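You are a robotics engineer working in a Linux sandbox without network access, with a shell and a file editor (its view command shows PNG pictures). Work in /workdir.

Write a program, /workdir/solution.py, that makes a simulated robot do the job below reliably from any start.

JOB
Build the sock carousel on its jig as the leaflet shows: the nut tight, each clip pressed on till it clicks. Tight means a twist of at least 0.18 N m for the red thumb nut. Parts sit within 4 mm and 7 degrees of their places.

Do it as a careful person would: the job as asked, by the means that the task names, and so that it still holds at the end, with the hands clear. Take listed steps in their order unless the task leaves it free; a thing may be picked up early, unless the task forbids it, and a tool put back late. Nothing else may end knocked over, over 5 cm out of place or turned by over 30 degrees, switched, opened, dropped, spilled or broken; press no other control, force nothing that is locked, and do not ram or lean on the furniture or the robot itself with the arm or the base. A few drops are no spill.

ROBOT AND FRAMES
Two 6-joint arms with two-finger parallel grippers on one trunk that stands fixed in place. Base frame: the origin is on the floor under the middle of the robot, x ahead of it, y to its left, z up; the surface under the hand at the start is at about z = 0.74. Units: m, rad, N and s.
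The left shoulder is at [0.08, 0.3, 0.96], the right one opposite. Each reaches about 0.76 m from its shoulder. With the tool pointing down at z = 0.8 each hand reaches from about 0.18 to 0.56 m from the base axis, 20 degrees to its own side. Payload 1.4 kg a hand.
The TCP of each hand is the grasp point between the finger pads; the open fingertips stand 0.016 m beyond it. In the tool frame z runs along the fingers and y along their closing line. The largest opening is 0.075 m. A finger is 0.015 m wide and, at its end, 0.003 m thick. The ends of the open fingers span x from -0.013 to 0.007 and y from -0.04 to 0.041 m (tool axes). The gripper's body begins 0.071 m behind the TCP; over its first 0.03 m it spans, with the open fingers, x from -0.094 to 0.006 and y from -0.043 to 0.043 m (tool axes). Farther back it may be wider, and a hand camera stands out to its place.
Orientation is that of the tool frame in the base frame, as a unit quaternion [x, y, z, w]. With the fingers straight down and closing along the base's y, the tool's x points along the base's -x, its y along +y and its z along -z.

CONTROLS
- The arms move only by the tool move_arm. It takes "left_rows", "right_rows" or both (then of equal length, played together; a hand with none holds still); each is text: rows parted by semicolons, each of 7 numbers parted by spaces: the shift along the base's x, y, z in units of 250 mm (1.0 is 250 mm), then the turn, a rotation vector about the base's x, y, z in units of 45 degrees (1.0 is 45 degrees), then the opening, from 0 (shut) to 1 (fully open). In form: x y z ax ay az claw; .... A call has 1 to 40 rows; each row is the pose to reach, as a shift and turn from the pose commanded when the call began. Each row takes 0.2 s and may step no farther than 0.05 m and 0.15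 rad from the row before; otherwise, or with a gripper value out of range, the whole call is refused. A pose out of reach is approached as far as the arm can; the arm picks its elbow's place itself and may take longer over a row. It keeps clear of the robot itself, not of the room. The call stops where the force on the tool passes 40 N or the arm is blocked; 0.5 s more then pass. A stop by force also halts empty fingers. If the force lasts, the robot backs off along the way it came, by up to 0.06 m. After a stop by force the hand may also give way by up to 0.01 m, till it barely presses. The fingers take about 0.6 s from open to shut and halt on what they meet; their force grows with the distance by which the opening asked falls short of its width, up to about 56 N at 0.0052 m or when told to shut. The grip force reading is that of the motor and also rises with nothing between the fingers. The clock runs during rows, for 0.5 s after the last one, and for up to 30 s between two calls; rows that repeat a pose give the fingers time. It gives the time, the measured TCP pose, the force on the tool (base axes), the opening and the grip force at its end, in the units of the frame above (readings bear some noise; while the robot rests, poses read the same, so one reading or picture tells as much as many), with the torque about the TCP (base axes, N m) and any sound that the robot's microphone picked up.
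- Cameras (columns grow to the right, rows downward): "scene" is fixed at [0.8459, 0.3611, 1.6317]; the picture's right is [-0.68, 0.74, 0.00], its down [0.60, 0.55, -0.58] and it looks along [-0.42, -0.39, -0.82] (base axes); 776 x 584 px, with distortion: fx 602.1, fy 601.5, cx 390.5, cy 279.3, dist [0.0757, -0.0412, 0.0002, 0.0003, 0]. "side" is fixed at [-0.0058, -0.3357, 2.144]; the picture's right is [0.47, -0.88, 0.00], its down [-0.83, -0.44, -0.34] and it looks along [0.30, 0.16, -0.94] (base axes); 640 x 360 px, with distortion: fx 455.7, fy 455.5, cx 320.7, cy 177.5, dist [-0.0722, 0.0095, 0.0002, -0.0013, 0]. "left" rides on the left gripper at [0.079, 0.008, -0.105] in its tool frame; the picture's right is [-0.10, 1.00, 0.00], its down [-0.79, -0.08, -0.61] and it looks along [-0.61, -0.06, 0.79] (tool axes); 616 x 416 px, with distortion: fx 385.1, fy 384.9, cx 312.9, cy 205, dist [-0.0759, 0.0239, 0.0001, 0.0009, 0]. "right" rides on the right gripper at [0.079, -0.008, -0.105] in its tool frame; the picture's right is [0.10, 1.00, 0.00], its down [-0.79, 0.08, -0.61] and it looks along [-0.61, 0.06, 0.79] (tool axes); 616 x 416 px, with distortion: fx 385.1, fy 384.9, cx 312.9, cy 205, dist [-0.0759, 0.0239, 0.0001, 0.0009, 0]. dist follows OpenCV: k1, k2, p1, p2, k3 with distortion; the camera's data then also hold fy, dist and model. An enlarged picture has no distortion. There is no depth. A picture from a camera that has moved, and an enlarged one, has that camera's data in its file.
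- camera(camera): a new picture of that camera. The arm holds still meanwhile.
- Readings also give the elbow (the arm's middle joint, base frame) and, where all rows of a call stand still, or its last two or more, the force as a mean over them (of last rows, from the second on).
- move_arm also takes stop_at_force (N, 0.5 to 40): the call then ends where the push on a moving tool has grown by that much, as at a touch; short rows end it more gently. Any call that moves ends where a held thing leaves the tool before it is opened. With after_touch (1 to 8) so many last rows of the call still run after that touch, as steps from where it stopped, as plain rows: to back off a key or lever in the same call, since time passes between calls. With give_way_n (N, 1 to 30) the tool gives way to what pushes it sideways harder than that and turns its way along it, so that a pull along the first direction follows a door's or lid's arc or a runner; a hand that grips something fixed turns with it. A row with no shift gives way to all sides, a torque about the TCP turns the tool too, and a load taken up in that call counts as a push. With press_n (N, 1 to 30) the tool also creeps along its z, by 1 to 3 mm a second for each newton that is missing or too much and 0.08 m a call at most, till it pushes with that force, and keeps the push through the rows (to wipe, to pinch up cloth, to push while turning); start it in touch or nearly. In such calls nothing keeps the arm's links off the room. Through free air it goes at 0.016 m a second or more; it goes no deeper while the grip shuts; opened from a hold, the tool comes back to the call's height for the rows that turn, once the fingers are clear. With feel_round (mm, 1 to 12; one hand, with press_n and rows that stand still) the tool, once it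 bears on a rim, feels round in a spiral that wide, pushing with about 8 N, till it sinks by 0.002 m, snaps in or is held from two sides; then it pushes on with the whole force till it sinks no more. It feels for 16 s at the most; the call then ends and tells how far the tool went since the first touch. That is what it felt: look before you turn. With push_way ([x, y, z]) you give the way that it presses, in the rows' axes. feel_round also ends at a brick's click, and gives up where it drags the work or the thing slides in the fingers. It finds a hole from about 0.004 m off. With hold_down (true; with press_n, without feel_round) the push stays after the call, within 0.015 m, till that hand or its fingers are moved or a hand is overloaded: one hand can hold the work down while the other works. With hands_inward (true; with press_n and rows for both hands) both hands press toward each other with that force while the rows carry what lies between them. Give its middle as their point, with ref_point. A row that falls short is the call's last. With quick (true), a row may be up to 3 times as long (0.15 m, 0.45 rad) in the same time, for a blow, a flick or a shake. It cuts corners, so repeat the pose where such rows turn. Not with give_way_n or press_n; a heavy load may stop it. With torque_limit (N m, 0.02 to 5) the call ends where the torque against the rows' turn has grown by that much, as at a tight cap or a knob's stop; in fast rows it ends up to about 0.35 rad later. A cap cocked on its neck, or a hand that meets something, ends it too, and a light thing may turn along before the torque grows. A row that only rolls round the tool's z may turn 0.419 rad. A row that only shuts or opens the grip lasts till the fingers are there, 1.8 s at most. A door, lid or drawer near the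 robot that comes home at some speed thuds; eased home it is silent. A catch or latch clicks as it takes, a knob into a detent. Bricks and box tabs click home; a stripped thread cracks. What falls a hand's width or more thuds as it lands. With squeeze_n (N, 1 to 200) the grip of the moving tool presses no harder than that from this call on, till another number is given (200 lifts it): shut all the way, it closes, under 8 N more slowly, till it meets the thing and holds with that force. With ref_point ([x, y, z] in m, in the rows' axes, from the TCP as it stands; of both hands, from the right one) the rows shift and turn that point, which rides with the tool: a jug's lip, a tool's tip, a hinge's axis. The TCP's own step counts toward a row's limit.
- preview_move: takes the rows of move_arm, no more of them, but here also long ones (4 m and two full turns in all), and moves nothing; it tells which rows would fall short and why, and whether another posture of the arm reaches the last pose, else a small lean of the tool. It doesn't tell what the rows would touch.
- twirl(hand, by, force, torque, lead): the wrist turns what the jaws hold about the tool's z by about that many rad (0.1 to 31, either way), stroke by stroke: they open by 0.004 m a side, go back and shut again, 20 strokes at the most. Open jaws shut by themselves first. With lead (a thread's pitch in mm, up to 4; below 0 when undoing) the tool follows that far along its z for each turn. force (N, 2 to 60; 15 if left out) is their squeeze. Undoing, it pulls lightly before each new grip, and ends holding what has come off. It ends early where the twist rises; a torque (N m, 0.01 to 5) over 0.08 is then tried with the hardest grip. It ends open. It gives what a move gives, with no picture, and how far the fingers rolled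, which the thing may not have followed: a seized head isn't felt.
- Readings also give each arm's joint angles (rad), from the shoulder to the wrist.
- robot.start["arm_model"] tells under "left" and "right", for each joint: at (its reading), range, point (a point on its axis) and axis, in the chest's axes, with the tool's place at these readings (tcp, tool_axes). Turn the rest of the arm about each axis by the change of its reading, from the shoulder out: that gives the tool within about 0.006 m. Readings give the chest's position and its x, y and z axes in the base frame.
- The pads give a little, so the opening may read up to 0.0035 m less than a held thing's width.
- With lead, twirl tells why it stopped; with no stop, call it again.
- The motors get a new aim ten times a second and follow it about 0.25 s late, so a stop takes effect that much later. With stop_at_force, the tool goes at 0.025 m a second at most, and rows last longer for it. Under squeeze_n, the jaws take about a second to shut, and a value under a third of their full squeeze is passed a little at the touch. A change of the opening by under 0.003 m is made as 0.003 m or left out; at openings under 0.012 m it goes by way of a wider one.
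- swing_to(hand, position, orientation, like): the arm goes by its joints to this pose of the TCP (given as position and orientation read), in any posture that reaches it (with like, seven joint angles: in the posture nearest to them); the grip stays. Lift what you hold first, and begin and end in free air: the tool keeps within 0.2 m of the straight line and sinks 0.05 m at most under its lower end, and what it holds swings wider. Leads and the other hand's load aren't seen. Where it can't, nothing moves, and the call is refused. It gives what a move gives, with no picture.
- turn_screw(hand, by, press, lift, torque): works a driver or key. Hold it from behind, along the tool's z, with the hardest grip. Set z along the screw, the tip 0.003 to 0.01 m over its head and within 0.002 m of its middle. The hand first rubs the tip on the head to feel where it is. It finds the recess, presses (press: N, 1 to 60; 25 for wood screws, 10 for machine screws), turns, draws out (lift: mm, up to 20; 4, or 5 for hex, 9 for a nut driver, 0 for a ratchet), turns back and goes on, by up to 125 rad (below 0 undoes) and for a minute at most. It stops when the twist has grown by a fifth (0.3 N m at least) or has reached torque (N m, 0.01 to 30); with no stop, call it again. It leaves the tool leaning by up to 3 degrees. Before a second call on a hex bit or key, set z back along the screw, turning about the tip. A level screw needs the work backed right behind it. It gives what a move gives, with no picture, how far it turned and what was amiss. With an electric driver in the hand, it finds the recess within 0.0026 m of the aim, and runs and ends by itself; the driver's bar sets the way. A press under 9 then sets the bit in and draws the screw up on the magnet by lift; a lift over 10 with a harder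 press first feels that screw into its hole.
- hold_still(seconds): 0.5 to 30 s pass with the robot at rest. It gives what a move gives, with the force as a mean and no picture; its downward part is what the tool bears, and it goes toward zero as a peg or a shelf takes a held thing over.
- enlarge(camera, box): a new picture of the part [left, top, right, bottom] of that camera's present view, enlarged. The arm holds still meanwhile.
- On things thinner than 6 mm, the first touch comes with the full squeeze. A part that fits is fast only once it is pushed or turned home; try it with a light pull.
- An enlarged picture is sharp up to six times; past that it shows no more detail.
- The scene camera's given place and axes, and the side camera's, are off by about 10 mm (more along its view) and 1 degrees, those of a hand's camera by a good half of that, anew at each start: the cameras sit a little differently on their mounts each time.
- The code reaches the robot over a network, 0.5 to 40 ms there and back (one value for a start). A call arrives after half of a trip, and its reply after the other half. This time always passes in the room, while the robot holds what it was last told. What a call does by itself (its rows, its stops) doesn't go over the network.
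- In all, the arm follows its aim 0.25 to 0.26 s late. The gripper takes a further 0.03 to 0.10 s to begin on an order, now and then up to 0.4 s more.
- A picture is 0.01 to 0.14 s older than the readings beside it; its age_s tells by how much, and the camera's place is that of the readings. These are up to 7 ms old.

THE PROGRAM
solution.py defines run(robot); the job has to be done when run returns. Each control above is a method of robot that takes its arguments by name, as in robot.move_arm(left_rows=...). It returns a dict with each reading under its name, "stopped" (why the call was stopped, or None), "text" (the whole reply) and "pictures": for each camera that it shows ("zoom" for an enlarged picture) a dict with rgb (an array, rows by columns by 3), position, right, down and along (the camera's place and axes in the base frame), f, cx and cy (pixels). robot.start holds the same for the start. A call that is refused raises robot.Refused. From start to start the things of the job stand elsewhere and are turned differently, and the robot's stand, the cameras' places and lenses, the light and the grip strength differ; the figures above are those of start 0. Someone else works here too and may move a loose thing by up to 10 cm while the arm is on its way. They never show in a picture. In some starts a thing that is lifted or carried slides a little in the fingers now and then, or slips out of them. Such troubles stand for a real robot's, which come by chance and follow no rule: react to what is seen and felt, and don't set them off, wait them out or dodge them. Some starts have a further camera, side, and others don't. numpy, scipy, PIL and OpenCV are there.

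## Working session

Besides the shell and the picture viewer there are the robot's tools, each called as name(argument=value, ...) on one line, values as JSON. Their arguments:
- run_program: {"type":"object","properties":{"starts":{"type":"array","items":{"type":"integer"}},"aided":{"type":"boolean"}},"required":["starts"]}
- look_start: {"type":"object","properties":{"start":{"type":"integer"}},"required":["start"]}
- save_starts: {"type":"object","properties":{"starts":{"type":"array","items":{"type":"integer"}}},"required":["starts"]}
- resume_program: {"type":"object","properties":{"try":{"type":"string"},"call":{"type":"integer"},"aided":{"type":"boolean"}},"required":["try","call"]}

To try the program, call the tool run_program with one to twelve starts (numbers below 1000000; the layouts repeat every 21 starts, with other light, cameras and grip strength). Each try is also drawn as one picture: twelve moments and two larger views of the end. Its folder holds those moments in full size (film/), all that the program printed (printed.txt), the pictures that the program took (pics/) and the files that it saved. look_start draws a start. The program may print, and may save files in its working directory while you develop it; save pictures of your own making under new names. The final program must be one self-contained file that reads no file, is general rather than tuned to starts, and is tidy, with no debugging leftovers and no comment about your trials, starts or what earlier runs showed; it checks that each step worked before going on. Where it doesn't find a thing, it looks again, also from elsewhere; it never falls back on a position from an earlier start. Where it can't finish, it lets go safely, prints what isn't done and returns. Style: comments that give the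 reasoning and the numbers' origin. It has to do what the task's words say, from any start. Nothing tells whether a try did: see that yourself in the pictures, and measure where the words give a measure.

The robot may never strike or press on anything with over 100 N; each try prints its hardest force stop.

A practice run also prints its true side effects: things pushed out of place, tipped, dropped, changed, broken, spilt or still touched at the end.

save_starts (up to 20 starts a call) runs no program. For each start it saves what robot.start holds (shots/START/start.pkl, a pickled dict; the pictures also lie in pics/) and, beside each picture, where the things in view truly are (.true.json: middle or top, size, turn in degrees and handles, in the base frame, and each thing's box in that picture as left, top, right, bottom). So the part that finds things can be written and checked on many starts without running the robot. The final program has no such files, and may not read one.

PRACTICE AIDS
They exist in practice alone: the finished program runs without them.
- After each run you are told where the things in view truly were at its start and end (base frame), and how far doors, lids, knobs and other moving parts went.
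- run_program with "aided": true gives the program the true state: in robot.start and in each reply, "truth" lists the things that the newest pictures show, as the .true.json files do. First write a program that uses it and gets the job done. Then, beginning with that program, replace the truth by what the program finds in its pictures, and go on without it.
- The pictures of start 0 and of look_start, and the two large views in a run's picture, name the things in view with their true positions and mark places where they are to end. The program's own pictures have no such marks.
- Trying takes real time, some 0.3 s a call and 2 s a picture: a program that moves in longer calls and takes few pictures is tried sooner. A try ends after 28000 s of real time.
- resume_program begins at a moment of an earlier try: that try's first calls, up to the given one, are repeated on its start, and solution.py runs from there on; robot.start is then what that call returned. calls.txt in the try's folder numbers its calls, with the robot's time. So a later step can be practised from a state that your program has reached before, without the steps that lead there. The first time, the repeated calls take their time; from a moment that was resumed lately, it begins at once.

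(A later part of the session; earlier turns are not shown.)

```bash
cd /workdir; cat src/90_build.py; cat dev.py
```

```text
# ---------------------------------------------------------------- building the carousel

def cheapest(plans, good=1.0):
    """The first of the plans that is good enough, or else the cheapest; None if there is none."""
    best = None
    for plan in filter(None, plans):
        best = plan if best is None or plan.cost < best.cost else best
        if best.cost < good:
            break
    return best


class Builder(Handler):

    def vacant(self, kind, places):
        return [place for place in places if all(norm(part.place[:3, 3] - place[:3, 3]) > 8 * MM for part in self.fitted(kind))]

    def landmarks(self):
        return [(HUB, self.jig), (RIM, self.jig)] + [(part.kind.shape, part.place) for part in self.parts if part.fitted]

    def plan_for(self, kind, goals):
        """A plan for any part of a kind; by way of the table if none goes straight."""
        return (cheapest(self.plan(part, part.place, goals) for part in self.loose(kind))
                or cheapest(self.plan_via(part, part.place, self.table_stops(part), goals) for part in self.loose(kind)))

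    def fetch(self, kind, choose):
        """Takes a part in hand by the plan that choose() makes, laying it down on the way where
        the plan says so. Returns the plan that ends at its goal."""
        for _ in range(8):
            self.find(kind)
            plan = choose()
            if plan is None:
                # What is known of them may be wrong.
                self.parts = [part for part in self.parts if part not in self.loose(kind)]
                raise Trouble(f"no {kind.name} can be reached")
            self.trace("plan", None, plan.part.kind.name, plan.final, plan.cost, plan.hand.name, round(plan.grasp.lean / DEG), plan.grasp.tool[:3, 3] / MM, plan.opening, plan.part.middle / MM, plan.goal[:3, 3] / MM)
            if self.take(plan):
                if plan.final:
                    return plan
                self.set_down(plan)
        raise Trouble(f"a {kind.name} couldn't be fetched")

    def finish(self, plan, lag):
        self.let_go(plan, lag)
        plan.part.fitted = True

    def look_down(self, points):
        """A picture from above that shows the points on the jig, with its place made good on the rim."""
        ring = apply(self.jig, np.vstack([circle(r, 15, n=10) for r in (60, 130)]))
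        views = [view for hand in self.hands.values() for view in self.outlooks(hand, [points.mean(axis=0)], (0.22, 0.36), 40)]
        if not views:
            raise Trouble("the jig can't be looked at")

        def worth(view):
            steep = -unit(points.mean(axis=0) - view.pose[:3, 3])[2]
            return (4 * self.in_sight(view, points).mean() + self.in_sight(view, ring).mean() + 3 * steep
                    - 0.2 * np.abs(view.q - self.hands[view.camera].q).max())

        view = self.look_from(max(views, key=worth))
        view.pose = pose(-self.local_error(view, self.jig[:3, 3], [(RIM, self.jig)])[0]) @ view.pose
        return view

    def views_of(self, parts):
        """Each of the fitted parts with a picture that shows it; one picture may serve for several."""
        view = None
        for part in parts:
            points = apply(part.place, part.kind.shape.corners)
            if view is None or not self.in_sight(view, points).all():
                view = self.look_down(points)
            yield part, view

    # ------------------------------------------------------------ the arms and the disc

    def slots(self):
        return [self.jig @ turn(Z, k * SLOT_TURN) @ shift(PIN_RADIUS * MM) for k in range(5)]

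    def choose_arm(self):
        """The wrist can't turn every arm to every slot, so all are matched before one is taken."""
        slots = self.vacant(ARM, self.slots())
        plans = [[self.plan(arm, arm.place, [slot]) for slot in slots] for arm in self.loose(ARM)]
        costs = np.array([[plan.cost if plan else 9.0 for plan in row] for row in plans])
        # One that has come to lie on the jig is in the way of the rest.
        costs -= 10 * np.array([[self.on_jig(arm.middle)] for arm in self.loose(ARM)])
        i, j = min(zip(*linear_sum_assignment(costs)), key=lambda pair: costs[pair])
        return plans[i][j] or self.plan_for(ARM, slots)

    def check_arms(self, arms):
        """Measures where arms sit. One that isn't on its pin, in its slot, counts as loose again."""
        for arm, view in self.views_of(arms):
            slot = min(self.slots(), key=lambda slot: norm(slot[:3, 3] - arm.place[:3, 3]))
            place, score = self.fit_part(view, ARM, slot, [3 * MM, 3 * MM, 0.1 * MM, 0.05 * DEG, 0.05 * DEG, 4 * DEG],
                                         view.reaches(arm.middle, (2.5, 2, 1.5)), [arm], True)
            off, (_, colour) = gap(slot, place), self.colour_share(view, ARM, place)
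            self.trace("arm", view, [(ARM.shape, place)], score, float(colour), untwist(inv(slot) @ place)[[0, 1, 5]] / [MM, MM, DEG])
            # The hub has about 2 mm of play in the jig, and the hole 0.7 mm on its pin.
            if norm(off[:3]) < 4.5 * MM and abs(off[5]) < 6 * DEG and colour > 0.5:
                arm.place = place
            elif not self.fitted(DISC):
                arm.place, arm.fitted, arm.sharp = place, False, 0.0
                self.observe(view)

    def fit_arm(self):
        plan = self.fetch(ARM, self.choose_arm)
        self.finish(plan, self.seat(plan, PIN_TOP * MM, PIN_TOP * MM, self.landmarks()))
        self.check_arms(self.fitted(ARM) if len(self.fitted(ARM)) == ARM.count else [plan.part])
        if not plan.part.fitted:
            raise Trouble("an arm doesn't sit right")

    def on_stud(self, height):
        return [self.jig @ turn(Z, a * DEG) @ shift(z=height * MM) for a in range(0, 360, 15)]

    def fit_disc(self):
        plan = self.fetch(DISC, lambda: self.plan_for(DISC, self.on_stud(HEAD_TOP)))
        entry = (STUD_TOP - HEAD_TOP) * MM
        self.finish(plan, self.seat(plan, entry, entry, self.landmarks()))

    # ------------------------------------------------------------ the nut

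    def roll_range(self, hand, nut, grasp):
        """How far the wrist can turn the nut from a pose, clockwise and back, with room to spare."""
        ends = []
        for way in (-1, 1):
            angles = way * np.arange(0, 240, 4) * DEG
            free = self.effort(hand, np.array([nut @ turn(Z, a) @ grasp for a in angles])) < 1.6
            ends.append(angles[max(np.argmin(np.r_[free, False]) - 1, 0)])
        return ends

    def roll(self, hand, nut, grasp, start, end, sink=0.0, **options):
        """Turns the hand about the nut's axis between two angles, going down by sink."""
        shares = np.linspace(0, 1, int(abs(end - start) / 0.13) + 2)
        return hand.trace_path([nut @ shift(z=-s * sink) @ turn(Z, start + s * (end - start)) @ grasp for s in shares], **options)

    def start_nut(self, plan, stroke):
        """Sets the nut on the stud and gives it a first stroke. Its thread catches at the first
        touch, after which a pull would lift the hub; so a picture tells whether it is on.
        Returns its pose at the stroke's beginning."""
        hand, disc = plan.hand, [(DISC.shape, part.place) for part in self.fitted(DISC)]
        for _ in range(4):
            self.go(hand, shift(z=16 * MM) @ plan.goal @ inv(hand.grip))
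            goal, _ = self.aim(plan, 0.0, disc, 7 * MM)
            if angle_between(hand.grip[:3, 2], -Z) > 7 * DEG:
                raise Trouble("the nut sits askew in the fingers")
            hand.settle(shift(z=7 * MM) @ goal @ inv(hand.grip), 0.8 * MM, 0.01, 3)
            hand.slide(lift(-14 * MM), 5 * MM, rest=1)
            goal[2, 3] = (hand.tool @ hand.grip)[2, 3]
            self.roll(hand, goal, inv(hand.grip), 0, -stroke, 1 * MM, torque_limit=0.2)
            view = hand.zoom(np.array([goal[:3, 3], apply(hand.tool, PAD)]), 25 * MM)
            self.fit_held(hand, view)
            # Its mouth is now about 1.5 mm under the stud's top, which settles the depth in the picture.
            stud = plan.goal[:3, 3] + self.local_error(view, plan.goal[:3, 3], disc)[0] - 1.5 * MM * Z
            mouth = view.on_level(view.project((hand.tool @ hand.grip)[:3, 3]), stud[2])
            self.trace("start", None, (mouth - stud) / MM, gap(plan.goal, goal)[:3] / MM, gap(goal, hand.tool @ hand.grip) / ([MM] * 3 + [DEG] * 3), hand.force)
            if norm(mouth - stud) < 2.5 * MM and not hand.reply["stopped"]:
                return goal
            hand.slide(lift(20 * MM), 5 * MM)
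        raise Trouble("the nut doesn't go on")

    def tighten(self, hand, nut, grasp, stroke):
        """Turns the nut down, stroke by stroke. Tells whether it is tight.

        The thread takes about six and a half turns, over 7 mm. The torque reading holds the
        wrist's friction, which the free strokes show; beyond that the nut gets 0.27 N m, half
        as much again as is asked."""
        turned, angle, idle = stroke, -stroke, [hand.torque[2]]
        while turned < 10 * 2 * np.pi:
            here = shift(z=-7 * MM * min(turned / (13 * np.pi), 1)) @ nut
            hand.open(42 * MM)
            self.roll(hand, here, grasp, angle, 0)
            hand.settle(here @ grasp, 1 * MM, 0.01, 2)
            hand.open(0)
            if not 22 * MM < hand.width < 30 * MM:
                return False
            # The hand bears down a little, so as not to lift the hub.
            stopped = self.roll(hand, here, grasp, 0, -stroke, 2.5 * MM, torque_limit=0.2)["stopped"]
            angle = gap(here @ turn(Z, -stroke / 2) @ grasp, hand.tool)[5] - stroke / 2
            self.trace("stroke", None, round(turned / 2 / np.pi, 1), round(angle / DEG), gap(here @ turn(Z, angle) @ grasp, hand.tool) / ([MM] * 3 + [DEG] * 3), hand.force, hand.torque * 100, round(hand.width / MM, 1))
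            idle += [] if stopped else [hand.torque[2]]
            firm = 0
            while stopped and angle > -stroke and hand.width > 22 * MM:
                # The twist grows by about 0.03 N m with each of these steps.
                hand.slide(np.r_[0, 0, -0.2 * MM, 0, 0, -3.5 * DEG], rest=2)
                angle -= 3.5 * DEG
                firm += hand.torque[2] - np.median(idle) > 0.27
                self.trace("twist", None, round(angle / DEG), hand.torque * 100, round(hand.width / MM, 1), hand.heard)
                if firm == 2:
                    return True
            turned -= angle
        return False

    def fit_nut(self):
        plan = self.fetch(NUT, lambda: self.plan_for(NUT, self.on_stud(STUD_TOP)))
        # The strokes hold the nut in the middle of the pads, and begin at one end of the wrist's range.
        hand, grasp = plan.hand, plan.grasp.tool @ shift(x=2.5 * MM)
        end, start = self.roll_range(hand, plan.goal, grasp)
        plan.goal, stroke = plan.goal @ turn(Z, start), min(start - end, 200 * DEG)
        nut = self.start_nut(plan, stroke)
        hand.held, plan.part.place = None, plan.goal
        tight = self.tighten(hand, nut, grasp, stroke)
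        plan.goal = shift(z=(HEAD_TOP + 12 - STUD_TOP) * MM) @ plan.goal
        self.finish(plan, 0.0)
        if not tight:
            self.parts.remove(plan.part)
            raise Trouble("the nut doesn't take hold")
        self.check_arms(self.fitted(ARM))

    # ------------------------------------------------------------ the clips

    def pegs(self, kind):
        """The places of the clips of one kind, on the arms as these sit."""
        along = INNER_PEG if kind is YELLOW else OUTER_PEG
        return [arm.place @ shift(along * MM, 0, ARM_TOP * MM) for arm in self.fitted(ARM)]

    def choose_clip(self, kind):
        """A lying clip is first stood up on the jig's rim, so that it can be pressed on from above.
        One that lies too awkwardly for that is first moved on the table."""
        goals = [peg @ turn(Z, a) for peg in self.vacant(kind, self.pegs(kind)) for a in (0, np.pi)]
        clips = sorted(self.loose(kind), key=lambda clip: (not self.on_jig(clip.middle), norm(clip.middle - self.last_seen)))
        plan = (cheapest((self.plan(clip, clip.place, goals) for clip in clips if kind.stands(clip.place)), np.inf)
                or cheapest((self.plan_via(clip, clip.place, self.rim_stops(clip), goals) for clip in clips), 1.5)
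                or cheapest((self.plan_via(clip, clip.place, self.table_stops(clip, np.eye(4)), goals) for clip in clips), 1.5))
        if plan is None:
            plan = cheapest((self.plan_via(clip, clip.place, self.table_stops(clip), self.rim_stops(clip)) for clip in clips), 2.5)
        return plan

    def press(self, hand):
        """Pushes the held clip down till it clicks. Returns how far the command has gone down, or
        None if there was no click. The clip would slide in the fingers from about 30 N on."""
        start, idle, total = hand.tool @ hand.grip, hand.force[2], np.zeros(6)
        while "snap" not in hand.heard and hand.force[2] - idle < 25 and total[2] > -70 * MM:
            # The soft arm leans and drifts under the push; that is made up for step by step.
            step = gap(hand.tool @ hand.grip, start) * [0.6, 0.6, 0, 0.6, 0.6, 0.6] + lift(-6 * MM)
            hand.slide(step, rest=1)
            total += step
            self.trace("push", None, gap(start, hand.tool @ hand.grip) / ([MM] * 3 + [DEG] * 3), hand.force, round(hand.width / MM, 1), hand.heard)
        sunk = gap(start, hand.tool @ hand.grip)[2]
        if total.any():
            hand.slide(lift(sunk) - total, 0.015)
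        return "snap" in hand.heard

    def fit_clip(self, kind):
        plan = self.fetch(kind, lambda: self.choose_clip(kind))
        hand, entry = plan.hand, (PEG_TOP - ARM_TOP) * MM
        hand.heard = ""
        # The peg shows under the socket from 18 mm up. The clip slides on freely by about 6.3 mm.
        lag = self.seat(plan, entry, 6.3 * MM, self.landmarks()[1:], 18 * MM, 0.55 * kind.high[0])
        if not self.press(hand):
            hand.slide(lift(lag + 25 * MM), 0.01)
            raise Trouble(f"a {kind.name} doesn't click")
        self.finish(plan, lag)
        self.trace("after", hand.look(), [(kind.shape, plan.goal)])

    # ------------------------------------------------------------ the whole job

    def recover(self):
        """Empties the hands after a step has gone wrong."""
        for hand in self.hands.values():
            if hand.held is not None and hand.width < 4 * MM:
                self.last_seen = hand.tool[:3, 3]
                self.parts.remove(hand.held)
                hand.held = None
                hand.slide(lift(HOVER))
            if hand.held is not None:
                self.lay_aside(hand)

    def build(self):
        steps = {ARM: self.fit_arm, DISC: self.fit_disc, NUT: self.fit_nut,
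                 YELLOW: lambda: self.fit_clip(YELLOW), BLUE: lambda: self.fit_clip(BLUE)}
        troubles = 0
        while troubles < 8:
            kind = next((kind for kind in KINDS if len(self.fitted(kind)) < kind.count), None)
            if kind is None:
                break
            self.trace("step", None, kind.name)
            try:
                self.recover()
                steps[kind]()
                troubles = 0
            except Trouble as trouble:
                self.trace("TROUBLE", None, str(trouble))
                troubles += 1
        for hand in self.hands.values():
            self.travel(hand, self.PARKED)
from core import *
import pickle
from PIL import Image
np.set_printoptions(precision=3,suppress=True,linewidth=170)
def draw(view,items,scale=1,box=None):
    im=cv2.resize(view.rgb,None,fx=scale,fy=scale,interpolation=cv2.INTER_CUBIC)
    for it in items:
        shape,seen=it[:2];bl=it[2] if len(it)>2 else ();col=it[3] if len(it)>3 else (255,0,255)
        e=Edges(view,shape,seen,bl,spacing=4/scale)
        for u in (e.uv+.5)*scale-.5: cv2.circle(im,(int(round(u[0]*16)),int(round(u[1]*16))),10,col,-1,cv2.LINE_AA,4)
    if box is not None: im=im[int(box[1]*scale):int(box[3]*scale),int(box[0]*scale):int(box[2]*scale)]
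    return im
def grid(ims,out,cols=3,w=None,labels=None):
    if w: ims=[cv2.resize(i,(w,int(i.shape[0]*w/i.shape[1])),interpolation=cv2.INTER_AREA if w<i.shape[1] else cv2.INTER_CUBIC) for i in ims]
    H=max(i.shape[0] for i in ims);W=max(i.shape[1] for i in ims);rows=-(-len(ims)//cols)
    M=np.zeros((rows*H,cols*W,3),np.uint8)
    for k,i in enumerate(ims):
        y,x=k//cols*H,k%cols*W;M[y:y+i.shape[0],x:x+i.shape[1]]=i
        cv2.putText(M,str(labels[k] if labels else k),(x+4,y+16),0,.5,(255,255,0),1,cv2.LINE_AA)
    Image.fromarray(M).save(out)
def loadpic(path):
    import json
    d=json.load(open(path+'.json'));d['rgb']=np.array(Image.open(path+'.png').convert('RGB'));return d
def tcp(r,h): return pose(r[h+'_position'],Rotation.from_quat(r[h+'_orientation']).as_matrix())
def ba(items,make,G,free,iters=4,reach=4,prior=(.004,.004,.01,.06,.06,.06),gsig=2.):
    """items: list of dict(views=[(view,Tcam_from_group,blockers)],S=pose); make(g)->list of shapes' (pieces,marks)"""
    G=dict(G)
    for it in range(iters):
        defs=make(G);shapes=[Shape(*d) for d in defs]
        def corners(g): return [np.vstack(list(d[0])+[m[0] for m in d[1]]) for d in make(g)]
        c0=corners(G);dc=[[(b-a)/1e-3 for a,b in zip(c0,corners({**G,k:G[k]+1e-3}))] for k in free]
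        H=np.eye(len(free))/gsig**2;b=np.zeros(len(free));back=[];sc=[]
        for item in items:
            S=item['S'];A=[];B=[];r=[];w=[]
            for v,T,bl in item['views']:
                for si,sh in enumerate(shapes):
                    e=Edges(v,sh,T@S,bl,3.)
                    if len(e)<8: continue
                    e.search(reach+1);miss,ww=e.match(T@S,max(.8,reach/3));o=e.offsets(T@S)
                    A.append(np.array([e.offsets(T@nudge(S,s))-o for s in np.eye(6)*1e-6]).T*1e6)
                    p0=e.points;cols=[]
                    for d in dc:
                        dd=d[si][sh.edges[e.edge]];e.points=p0+1e-2*(dd[:,0]*(1-e.share[:,None])+dd[:,1]*e.share[:,None]);cols.append((e.offsets(T@S)-o)*100)
                    B.append(np.array(cols).T);r.append(miss);w.append(ww)
            A,B,r,w=np.vstack(A),np.vstack(B),np.concatenate(r),np.concatenate(w);item['score']=w.mean();sc.append(w.mean())
            Hi=np.linalg.inv(A.T@(A*w[:,None])+np.diag(np.array(item.get('prior',prior))**-2.));AB=A.T@(B*w[:,None]);ar=A.T@(r*w)
            H+=B.T@(B*w[:,None])-AB.T@Hi@AB;b+=B.T@(r*w)-AB.T@Hi@ar;back.append((Hi,AB,ar))
        d=np.linalg.solve(H,b)
        for k,x in zip(free,d): G[k]+=x
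        for item,(Hi,AB,ar) in zip(items,back): item['S']=nudge(item['S'],Hi@(ar-AB@d))
    print('score',np.round(np.mean(sc),3),{k:round(float(v),2) for k,v in G.items()})
    return G
def full(v):
    r,g,b=np.log(cv2.GaussianBlur(v.rgb.astype(np.float32),(0,0),0.8)+12).transpose(2,0,1)
    v.tones=np.dstack([(r+g+b)/3,1.2*(r-g),0.9*(r+g)/2-0.9*b]);v.known_slopes={};return v
NAMED={'hub':HUB,'rim':RIM,'leaflet':LEAFLET,'board':BOARD,**{k.name:k.shape for k in KINDS}}
class Tracer:
    """dev: logs to trace.txt, streams views to views.pkl, saves the state at each step"""
    def __init__(s): s.f=open('trace.txt','w');s.v=open('views.pkl','wb');s.last=None;s.troubles=[]
    def line(s,*a): print(*[np.round(x,1) if isinstance(x,np.ndarray) else round(x,3) if isinstance(x,float) else x for x in a],file=s.f,flush=True)
    def __call__(s,cell,tag,view,*a):
        import rec,time
        n=cell.robot.n;cell.robot.note=s.line
        if view is not None:
            things,a=a[0],a[1:]
            pickle.dump((n,tag,rec.slim(view),[(next(k for k,x in NAMED.items() if x is sh),p) for sh,p in things],{h.name:(h.grip,h.held and h.held.kind.name) for h in cell.hands.values()}),s.v);s.v.flush()
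        if tag=='step': rec.save(cell,f'state{n}.pkl');a+=('sim',round(cell.robot.time),'wall',round(time.time()-cell.robot.t0),'cpu',round(time.process_time()))
        if tag=='TROUBLE': s.troubles.append(f'{n} {a[0]}');rec.save(cell,f'trouble{n}.pkl')
        s.line(n,tag,*a)
def dev_run(robot,state=None,action=None):
    import rec,traceback,time
    cv2.setNumThreads(1);tr=Tracer();Cell.trace=lambda s,*a:tr(s,*a)
    c=rec.load(state,robot) if state else Builder(rec.Rec(robot));c.robot.note=tr.line
    try:
        if not state: c.survey()
        action(c) if action else c.build()
    except Exception as e:
        tr.line(traceback.format_exc());print('CRASH',repr(e))
    rec.save(c,'end.pkl')
    print([len(c.fitted(k)) for k in KINDS],c.robot.n,'calls, wall',round(time.time()-c.robot.t0),'cpu',round(time.process_time()),tr.troubles[:8])
```

```bash
cd /workdir; cat src/10_base.py src/20_shape.py src/30_view.py
```

```text
import copy
import functools
from types import SimpleNamespace

import cv2
import numpy as np
from scipy.optimize import linear_sum_assignment
from scipy.spatial import ConvexHull
from scipy.spatial.transform import Rotation

MM = 0.001
DEG = np.pi / 180
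X, Y, Z = np.eye(3)


# ---------------------------------------------------------------- poses (4 x 4 matrices)

def rot(vector):
    return cv2.Rodrigues(np.asarray(vector, float))[0]


def rotvec(matrix):
    return Rotation.from_matrix(matrix[:3, :3]).as_rotvec()


def pose(position=(0, 0, 0), rotation=None):
    t = np.eye(4)
    t[:3, 3] = position
    if rotation is not None:
        t[:3, :3] = rotation
    return t


def shift(x=0.0, y=0.0, z=0.0):
    return pose((x, y, z))


def turn(axis, angle):
    return pose(rotation=rot(np.asarray(axis) * angle))


def inv(t):
    return pose(-t[:3, :3].T @ t[:3, 3], t[:3, :3].T)


def apply(t, points):
    return np.asarray(points) @ t[:3, :3].T + t[:3, 3]


def twist(v):
    """The pose made of a shift v[:3] and a rotation vector v[3:]."""
    return pose(v[:3], rot(v[3:]))


def untwist(t):
    return np.r_[t[:3, 3], rotvec(t)]


def nudge(t, v):
    """t shifted by v[:3] and turned about its own origin by v[3:], both in the outer axes."""
    return pose(t[:3, 3] + v[:3], rot(v[3:]) @ t[:3, :3])


def gap(a, b):
    """The nudge that takes pose a to pose b."""
    return np.r_[b[:3, 3] - a[:3, 3], rotvec(b[:3, :3] @ a[:3, :3].T)]


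def unit(v):
    return v / max(np.linalg.norm(v), 1e-12)


def norm(v):
    return float(np.linalg.norm(v))


def wrap(angle, period=2 * np.pi):
    return (angle + period / 2) % period - period / 2


def heading(v):
    return np.arctan2(v[1], v[0])


def grid_of(*axes):
    return np.stack(np.meshgrid(*axes, indexing="ij"), -1).reshape(-1, len(axes))


def ramp(value, low, high):
    return np.clip((value - low) / (high - low), 0, 1)


def angle_between(a, b):
    return np.arccos(np.clip(unit(a) @ unit(b), -1, 1))


# ---------------------------------------------------------------- shapes

class Shape:
    """A rigid thing made of convex pieces, with the edges that a picture of it shows.

    A piece is a cloud of corners. A mark is a closed line drawn on a face (the mouth of a
    hole), given with that face's normal. tint is the mix of a picture's tones in which the
    thing outdoes all that may be behind it."""

    def __init__(self, pieces, marks=(), tint=None):
        self.corners, self.planes, self.tint = [], [], tint
        edges, normals, sharp = [], [], []
        count = 0
        for piece in pieces:
            hull = ConvexHull(piece)
            # Where two pieces share their corners they meet in a seam, which doesn't show.
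            shared = [np.isclose(piece[:, None], other).all(axis=2).any(axis=1) for other in pieces if other is not piece]
            self.planes.append(np.unique(hull.equations.round(7), axis=0))
            for i, face in enumerate(hull.simplices):
                for k, j in enumerate(hull.neighbors[i]):
                    bend = hull.equations[i, :3] @ hull.equations[j, :3]
                    ends = np.delete(face, k)
                    if j > i and bend < 0.99999 and not any(s[ends].all() for s in shared):
                        edges.append(ends + count)
                        normals.append(hull.equations[[i, j], :3])
                        sharp.append(bend < np.cos(35 * DEG))
            self.corners.append(piece)
            count += len(piece)
        self.pieces = list(self.corners)
        for line, normal in marks:
            for i in range(len(line)):
                edges.append([count + i, count + (i + 1) % len(line)])
                normals.append([normal, normal])
                sharp.append(True)
            self.corners.append(line)
            count += len(line)
        self.corners = np.vstack(self.corners)
        self.edges, self.normals, self.sharp = np.array(edges), np.array(normals), np.array(sharp)

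    def hides(self, eye, points, margin=0.0):
        """Which points lie behind or within the shape as seen from eye (all in its frame)."""
        hidden = np.zeros(len(points), bool)
        rays = points - eye
        for planes in self.planes:
            out = planes[:, :3] @ eye + planes[:, 3] - margin
            rate = rays @ planes[:, :3].T
            cut = -out / np.where(np.abs(rate) < 1e-12, 1e-12, rate)
            enter = np.where(rate < 0, cut, 0).max(axis=1)
            leave = np.where(rate >= 0, cut, 1).min(axis=1)
            hidden |= enter < np.minimum(leave, 1)
        return hidden


def circle(radius, z, x=0.0, y=0.0, n=20):
    a = np.arange(n) * 2 * np.pi / n
    return np.c_[x + radius * np.cos(a), y + radius * np.sin(a), np.full(n, z)] * MM


def post(radius, z0, z1, x=0.0, y=0.0, n=20, chamfer=0.0):
    rings = [circle(radius, z0, x, y, n), circle(radius, z1 - chamfer, x, y, n)]
    return np.vstack(rings + ([circle(radius - chamfer, z1, x, y, n)] if chamfer else []))


def prism(outline, z0, z1):
    return np.array([(x, y, z) for z in (z0, z1) for x, y in outline], float) * MM


def block(x0, x1, y0, y1, z0, z1):
    return prism([(x0, y0), (x1, y0), (x1, y1), (x0, y1)], z0, z1)


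# ---------------------------------------------------------------- pictures and edge fitting

class View:
    """A picture without distortion. The camera's frame has x right, y down, z along the view."""

    def __init__(self, picture, camera=None):
        self.camera, self.q, self.terms = camera, None, None
        self.rgb = np.ascontiguousarray(picture["rgb"])
        self.f, self.centre = picture["f"], np.array([picture["cx"], picture["cy"]])
        if "dist" in picture:
            k = np.array([[self.f, 0, self.centre[0]], [0, picture["fy"], self.centre[1]], [0, 0, 1]])
            even = k.copy()
            even[1, 1] = self.f
            maps = cv2.initUndistortRectifyMap(k, np.array(picture["dist"], float), None, even,
                                               self.rgb.shape[1::-1], cv2.CV_32FC1)
            self.rgb = cv2.remap(self.rgb, *maps, cv2.INTER_CUBIC, borderMode=cv2.BORDER_REPLICATE)
        axes = np.array([picture["right"], picture["down"], picture["along"]]).T
        self.given = pose(picture["position"], Rotation.from_matrix(axes).as_matrix())
        self.pose = self.given
        self.size = np.array(self.rgb.shape[1::-1])
        # On a log scale an edge is as strong in shadow as in light. Colour counts more than
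        # brightness, since shadows have edges in brightness alone.
        r, g, b = np.log(cv2.GaussianBlur(self.rgb.astype(np.float32), (0, 0), 0.8) + 12).transpose(2, 0, 1)
        self.tones = np.dstack([(r + g + b) / 3, 1.2 * (r - g), 0.9 * (r + g) / 2 - 0.9 * b])
        self.known_slopes = {}

    def slopes(self, blur):
        """The tones' slopes along x and y, and their products, from which a step's height in any direction follows."""
        if blur not in self.known_slopes:
            image = cv2.GaussianBlur(self.tones, (0, 0), 0.8 * blur)
            dx, dy = (cv2.Sobel(image, -1, *d) * (blur / 4) for d in ((1, 0), (0, 1)))
            self.known_slopes = {blur: (dx, dy, np.dstack([np.einsum("ijk,ijk->ij", a, b) for a, b in ((dx, dx), (dx, dy), (dy, dy))]))}
        return self.known_slopes[blur]

    def balance(self):
        """The colour cast, as the commonest tint of what is seen of the grey table."""
        uv = self.project(grid_of(np.arange(0.25, 0.65, 0.01), np.arange(-0.5, 0.6, 0.01), [TABLE]))
        light, *tint = sample(self.tones, uv[self.inside(uv)][:, None])[:, 0].T
        tint = np.array(tint).T[(light > np.log(70)) & (np.abs(tint).max(axis=0) < 0.45)]
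        if len(tint) < 50:
            return np.zeros(3, np.float32)
        middle = np.median(tint, axis=0)
        for width in (0.15, 0.1, 0.06):
            weight = np.exp(-((tint - middle) ** 2).sum(axis=1) / width ** 2) + 1e-9
            middle = weight @ tint / weight.sum()
        return np.r_[0, middle].astype(np.float32)

    def without_picture(self):
        return SimpleNamespace(camera=self.camera, q=self.q, terms=self.terms, given=self.given)

    def reaches(self, point, widths):
        """Search widths given in mm at a point, as pixels."""
        scale = self.f / norm(point - self.pose[:3, 3])
        return [max(3, int(width * MM * scale)) for width in widths]

    def pixels(self, points):
        """Pixels of points given in the camera's frame."""
        return points[..., :2] / np.maximum(points[..., 2:], 1e-3) * self.f + self.centre

    def project(self, points):
        return self.pixels(apply(inv(self.pose), points))

    def inside(self, uv, margin=0):
        return np.all((uv >= margin) & (uv <= self.size - 1 - margin), axis=-1)

    def rays(self, uv):
        xy = (np.asarray(uv, float) - self.centre) / self.f
        return np.concatenate([xy, np.ones_like(xy[..., :1])], axis=-1) @ self.pose[:3, :3].T

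    def on_level(self, uv, z):
        rays = self.rays(uv)
        return self.pose[:3, 3] + rays * (z - self.pose[2, 3]) / rays[..., 2:]


def sample(image, uv):
    uv = np.asarray(uv, np.float32)
    flat = uv.reshape(len(uv), -1, 2)
    out = cv2.remap(image, flat[..., 0], flat[..., 1], cv2.INTER_LINEAR, borderMode=cv2.BORDER_REPLICATE)
    return out.reshape(uv.shape[:-1] + image.shape[2:])


class Edges:
    """Points on the visible edges of a shape, and the steps in the picture that lie near them.

    seen is the shape's pose in the camera's frame; blockers are (shape, pose in that frame,
    margin) of things that may stand in the way."""

    def __init__(self, view, shape, seen, blockers=(), spacing=5.0):
        self.view = view
        eye = inv(seen)[:3, 3]
        a, b = shape.corners[shape.edges].transpose(1, 0, 2)
        facing = np.einsum("ekj,ej->ek", shape.normals, eye - a) > 0
        outline = facing[:, 0] != facing[:, 1]
        shown = np.flatnonzero(outline | (shape.sharp & facing.any(axis=1)))
        ua, ub = view.pixels(apply(seen, a[shown])), view.pixels(apply(seen, b[shown]))
        ends = np.cumsum(np.minimum(np.linalg.norm(ub - ua, axis=1), 2000.0))
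        at = np.arange(spacing / 2, ends[-1], spacing)
        k = np.searchsorted(ends, at)
        starts = np.r_[0, ends[:-1]]
        share = (at - starts[k]) / (ends[k] - starts[k])
        edge = shown[k]
        points = a[edge] + share[:, None] * (b - a)[edge]
        along = (ub - ua)[k] / np.linalg.norm((ub - ua)[k], axis=1, keepdims=True)
        keep = view.inside(view.pixels(apply(seen, points)), 4)
        keep[keep] = ~shape.hides(eye, points[keep], -0.08 * MM)
        for other, where, margin in blockers:
            back = inv(where)
            keep[keep] = ~other.hides(back[:3, 3], apply(back @ seen, points[keep]), margin)
        self.edge, self.share, self.points = edge[keep], share[keep], points[keep]
        self.outline = outline[self.edge]
        self.along = along[keep]
        self.across = self.along[:, ::-1] * [-1, 1]
        self.uv = view.pixels(apply(seen, self.points))
        # On the silhouette, the side on which the thing lies (1 or -1 along across); elsewhere 0.
        self.inward, self.tint = np.zeros(len(self)), shape.tint
        if shape.tint is not None:
            aside = np.c_[self.across, 0 * self.inward] * 0.6 * MM
            for side in (1, -1):
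                self.inward += side * shape.hides(eye, apply(inv(seen), 2 * (apply(seen, self.points) + side * aside)))

    def __len__(self):
        return len(self.points)

    def search(self, reach):
        """Finds the three strongest steps within reach pixels across each point's edge."""
        steps = np.arange(-reach - 2, reach + 3)
        uv = (self.uv[:, None, None] + steps[:, None, None] * self.across[:, None, None]
              + np.array([-1.5, 0, 1.5])[:, None] * self.along[:, None, None])
        strip = sample(self.view.tones, uv).mean(axis=2)
        slope = np.linalg.norm(strip[:, 2:] - strip[:, :-2], axis=2)
        if self.tint is not None:
            # On the silhouette only a step into the thing's colour counts, not a shadow or a highlight.
            rise = (strip[:, 2:] - strip[:, :-2]) @ self.tint * self.inward[:, None]
            slope = np.where(self.inward[:, None] != 0, np.minimum(slope, 2.5 * np.maximum(rise, 0)), slope)
        before, here, after = slope[:, :-2], slope[:, 1:-1], slope[:, 2:]
        peaks = np.where((here >= before) & (here > after), here, 0)
        best = np.argsort(-peaks, axis=1)[:, :3]
        before, here, after, peaks = (np.take_along_axis(v, best, 1) for v in (before, here, after, peaks))
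        fine = np.clip(0.5 * (after - before) / np.maximum(2 * here - before - after, 1e-9), -0.5, 0.5)
        self.found = (self.uv * self.across).sum(axis=1)[:, None] + best - reach + fine
        # Grain makes steps of up to about 0.03; one of 0.15 is a sure edge.
        self.strength = np.clip((peaks - 0.03) / 0.12, 0, 1)
        return self

    def offsets(self, seen):
        return (self.view.pixels(apply(seen, self.points)) * self.across).sum(axis=1)

    def match(self, seen, width):
        """Each point's distance to its likeliest step, and the weight that it deserves."""
        miss = self.found - self.offsets(seen)[:, None]
        weight = self.strength / (1 + (miss / width) ** 2) ** 2
        best = weight.argmax(axis=1)[:, None]
        return np.take_along_axis(miss, best, 1)[:, 0], np.take_along_axis(weight, best, 1)[:, 0]

    def best_move(self, moves, rates, blur):
        """The move that lays most points on steps running their way, and a score up to 1.
        rates tells how far each point goes in the picture for each of a move's numbers."""
        pick = slice(None, None, len(self) // 300 + 1)
        uv = self.uv[pick, None] + moves @ rates[pick]
        dx, dy, products = self.view.slopes(blur)
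        xx, xy, yy = sample(products, uv).transpose(2, 0, 1)
        nx, ny = self.across[pick].T[:, :, None]
        across = np.maximum(xx * nx * nx + 2 * xy * nx * ny + yy * ny * ny, 0)
        fit = np.sqrt(across) - 0.7 * np.sqrt(np.maximum(xx + yy - across, 0))
        if self.tint is not None:
            inward, tint = self.inward[pick, None], self.tint.astype(np.float32)
            rise = (sample(dx @ tint, uv) * nx + sample(dy @ tint, uv) * ny) * inward
            fit = np.where(inward != 0, np.minimum(fit, 2.5 * rise), fit)
        score = (np.clip(fit, -0.05, 0.2) * self.view.inside(uv)).mean(axis=0) / 0.2
        return moves[score.argmax()], score.max()

    def best_shift(self, reach):
        """The best shift in the picture, up to reach pixels."""
        coarse = max(1, int(reach / 20))
        steps = np.arange(-reach, reach + 1, coarse)
        return self.best_move(grid_of(steps, steps), np.tile(np.eye(2), (len(self), 1, 1)), coarse)


def search_edges(view, shape, place, blockers, moves, step):
    """Tries a lattice of small moves, step metres apart, where a fit might stick half way."""
    seen = place(np.zeros(moves.shape[1]))
    edges = Edges(view, shape, seen, blockers, 2.5)
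    if len(edges) < 8:
        return 0 * moves[0], 0.0
    rates = np.stack([view.pixels(apply(place(s), edges.points)) - edges.uv for s in np.eye(moves.shape[1]) * 1e-5], 1) * 1e5
    return edges.best_move(moves, rates, max(1, round(0.6 * step * view.f / norm(seen[:3, 3]))))


def fit_edges(targets, spread, schedule=(12, 6, 3), spacing=5.0):
    """Finds the parameters that lay shapes on the edges of pictures.

    A target is (view, shape, place, blockers), where place(v) is the shape's pose in the
    camera's frame for parameters v. spread is the standard deviation of each parameter before
    the pictures were seen, or their covariance. schedule lists the search widths in pixels.
    Returns v, its covariance and, for each target, the share of edge points that were matched."""
    spread = np.asarray(spread, float)
    prior = np.linalg.inv(spread) if spread.ndim == 2 else np.diag(spread ** -2)
    v = np.zeros(len(prior))
    steps = np.eye(len(v)) * 1e-5
    info, scores = prior, [0.0] * len(targets)
    for reach in schedule:
        sets = []
        for k, (view, shape, place, blockers) in enumerate(targets):
            seen = place(v)
            edges = Edges(view, shape, seen, blockers, max(spacing, reach / 2))
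            scores[k] = 0.0
            if len(edges) >= 8:
                here = edges.offsets(seen)
                rates = np.array([edges.offsets(place(v + s)) - here for s in steps]).T * 1e5
                sets.append((k, edges.search(reach), place, rates))
        for width in np.maximum(reach * np.array([0.7, 0.5, 0.35, 0.25]), 0.9):
            info, pull = prior.copy(), -prior @ v
            for k, edges, place, rates in sets:
                miss, weight = edges.match(place(v), width)
                scores[k] = float(weight.mean())
                # Neighbouring points share their errors: they count as good to 1.5 widths each.
                weight = weight / (1.5 * width) ** 2
                info += rates.T @ (rates * weight[:, None])
                pull += rates.T @ (miss * weight)
            v = v + np.linalg.solve(info, pull)
    return v, np.linalg.inv(info), scores
```

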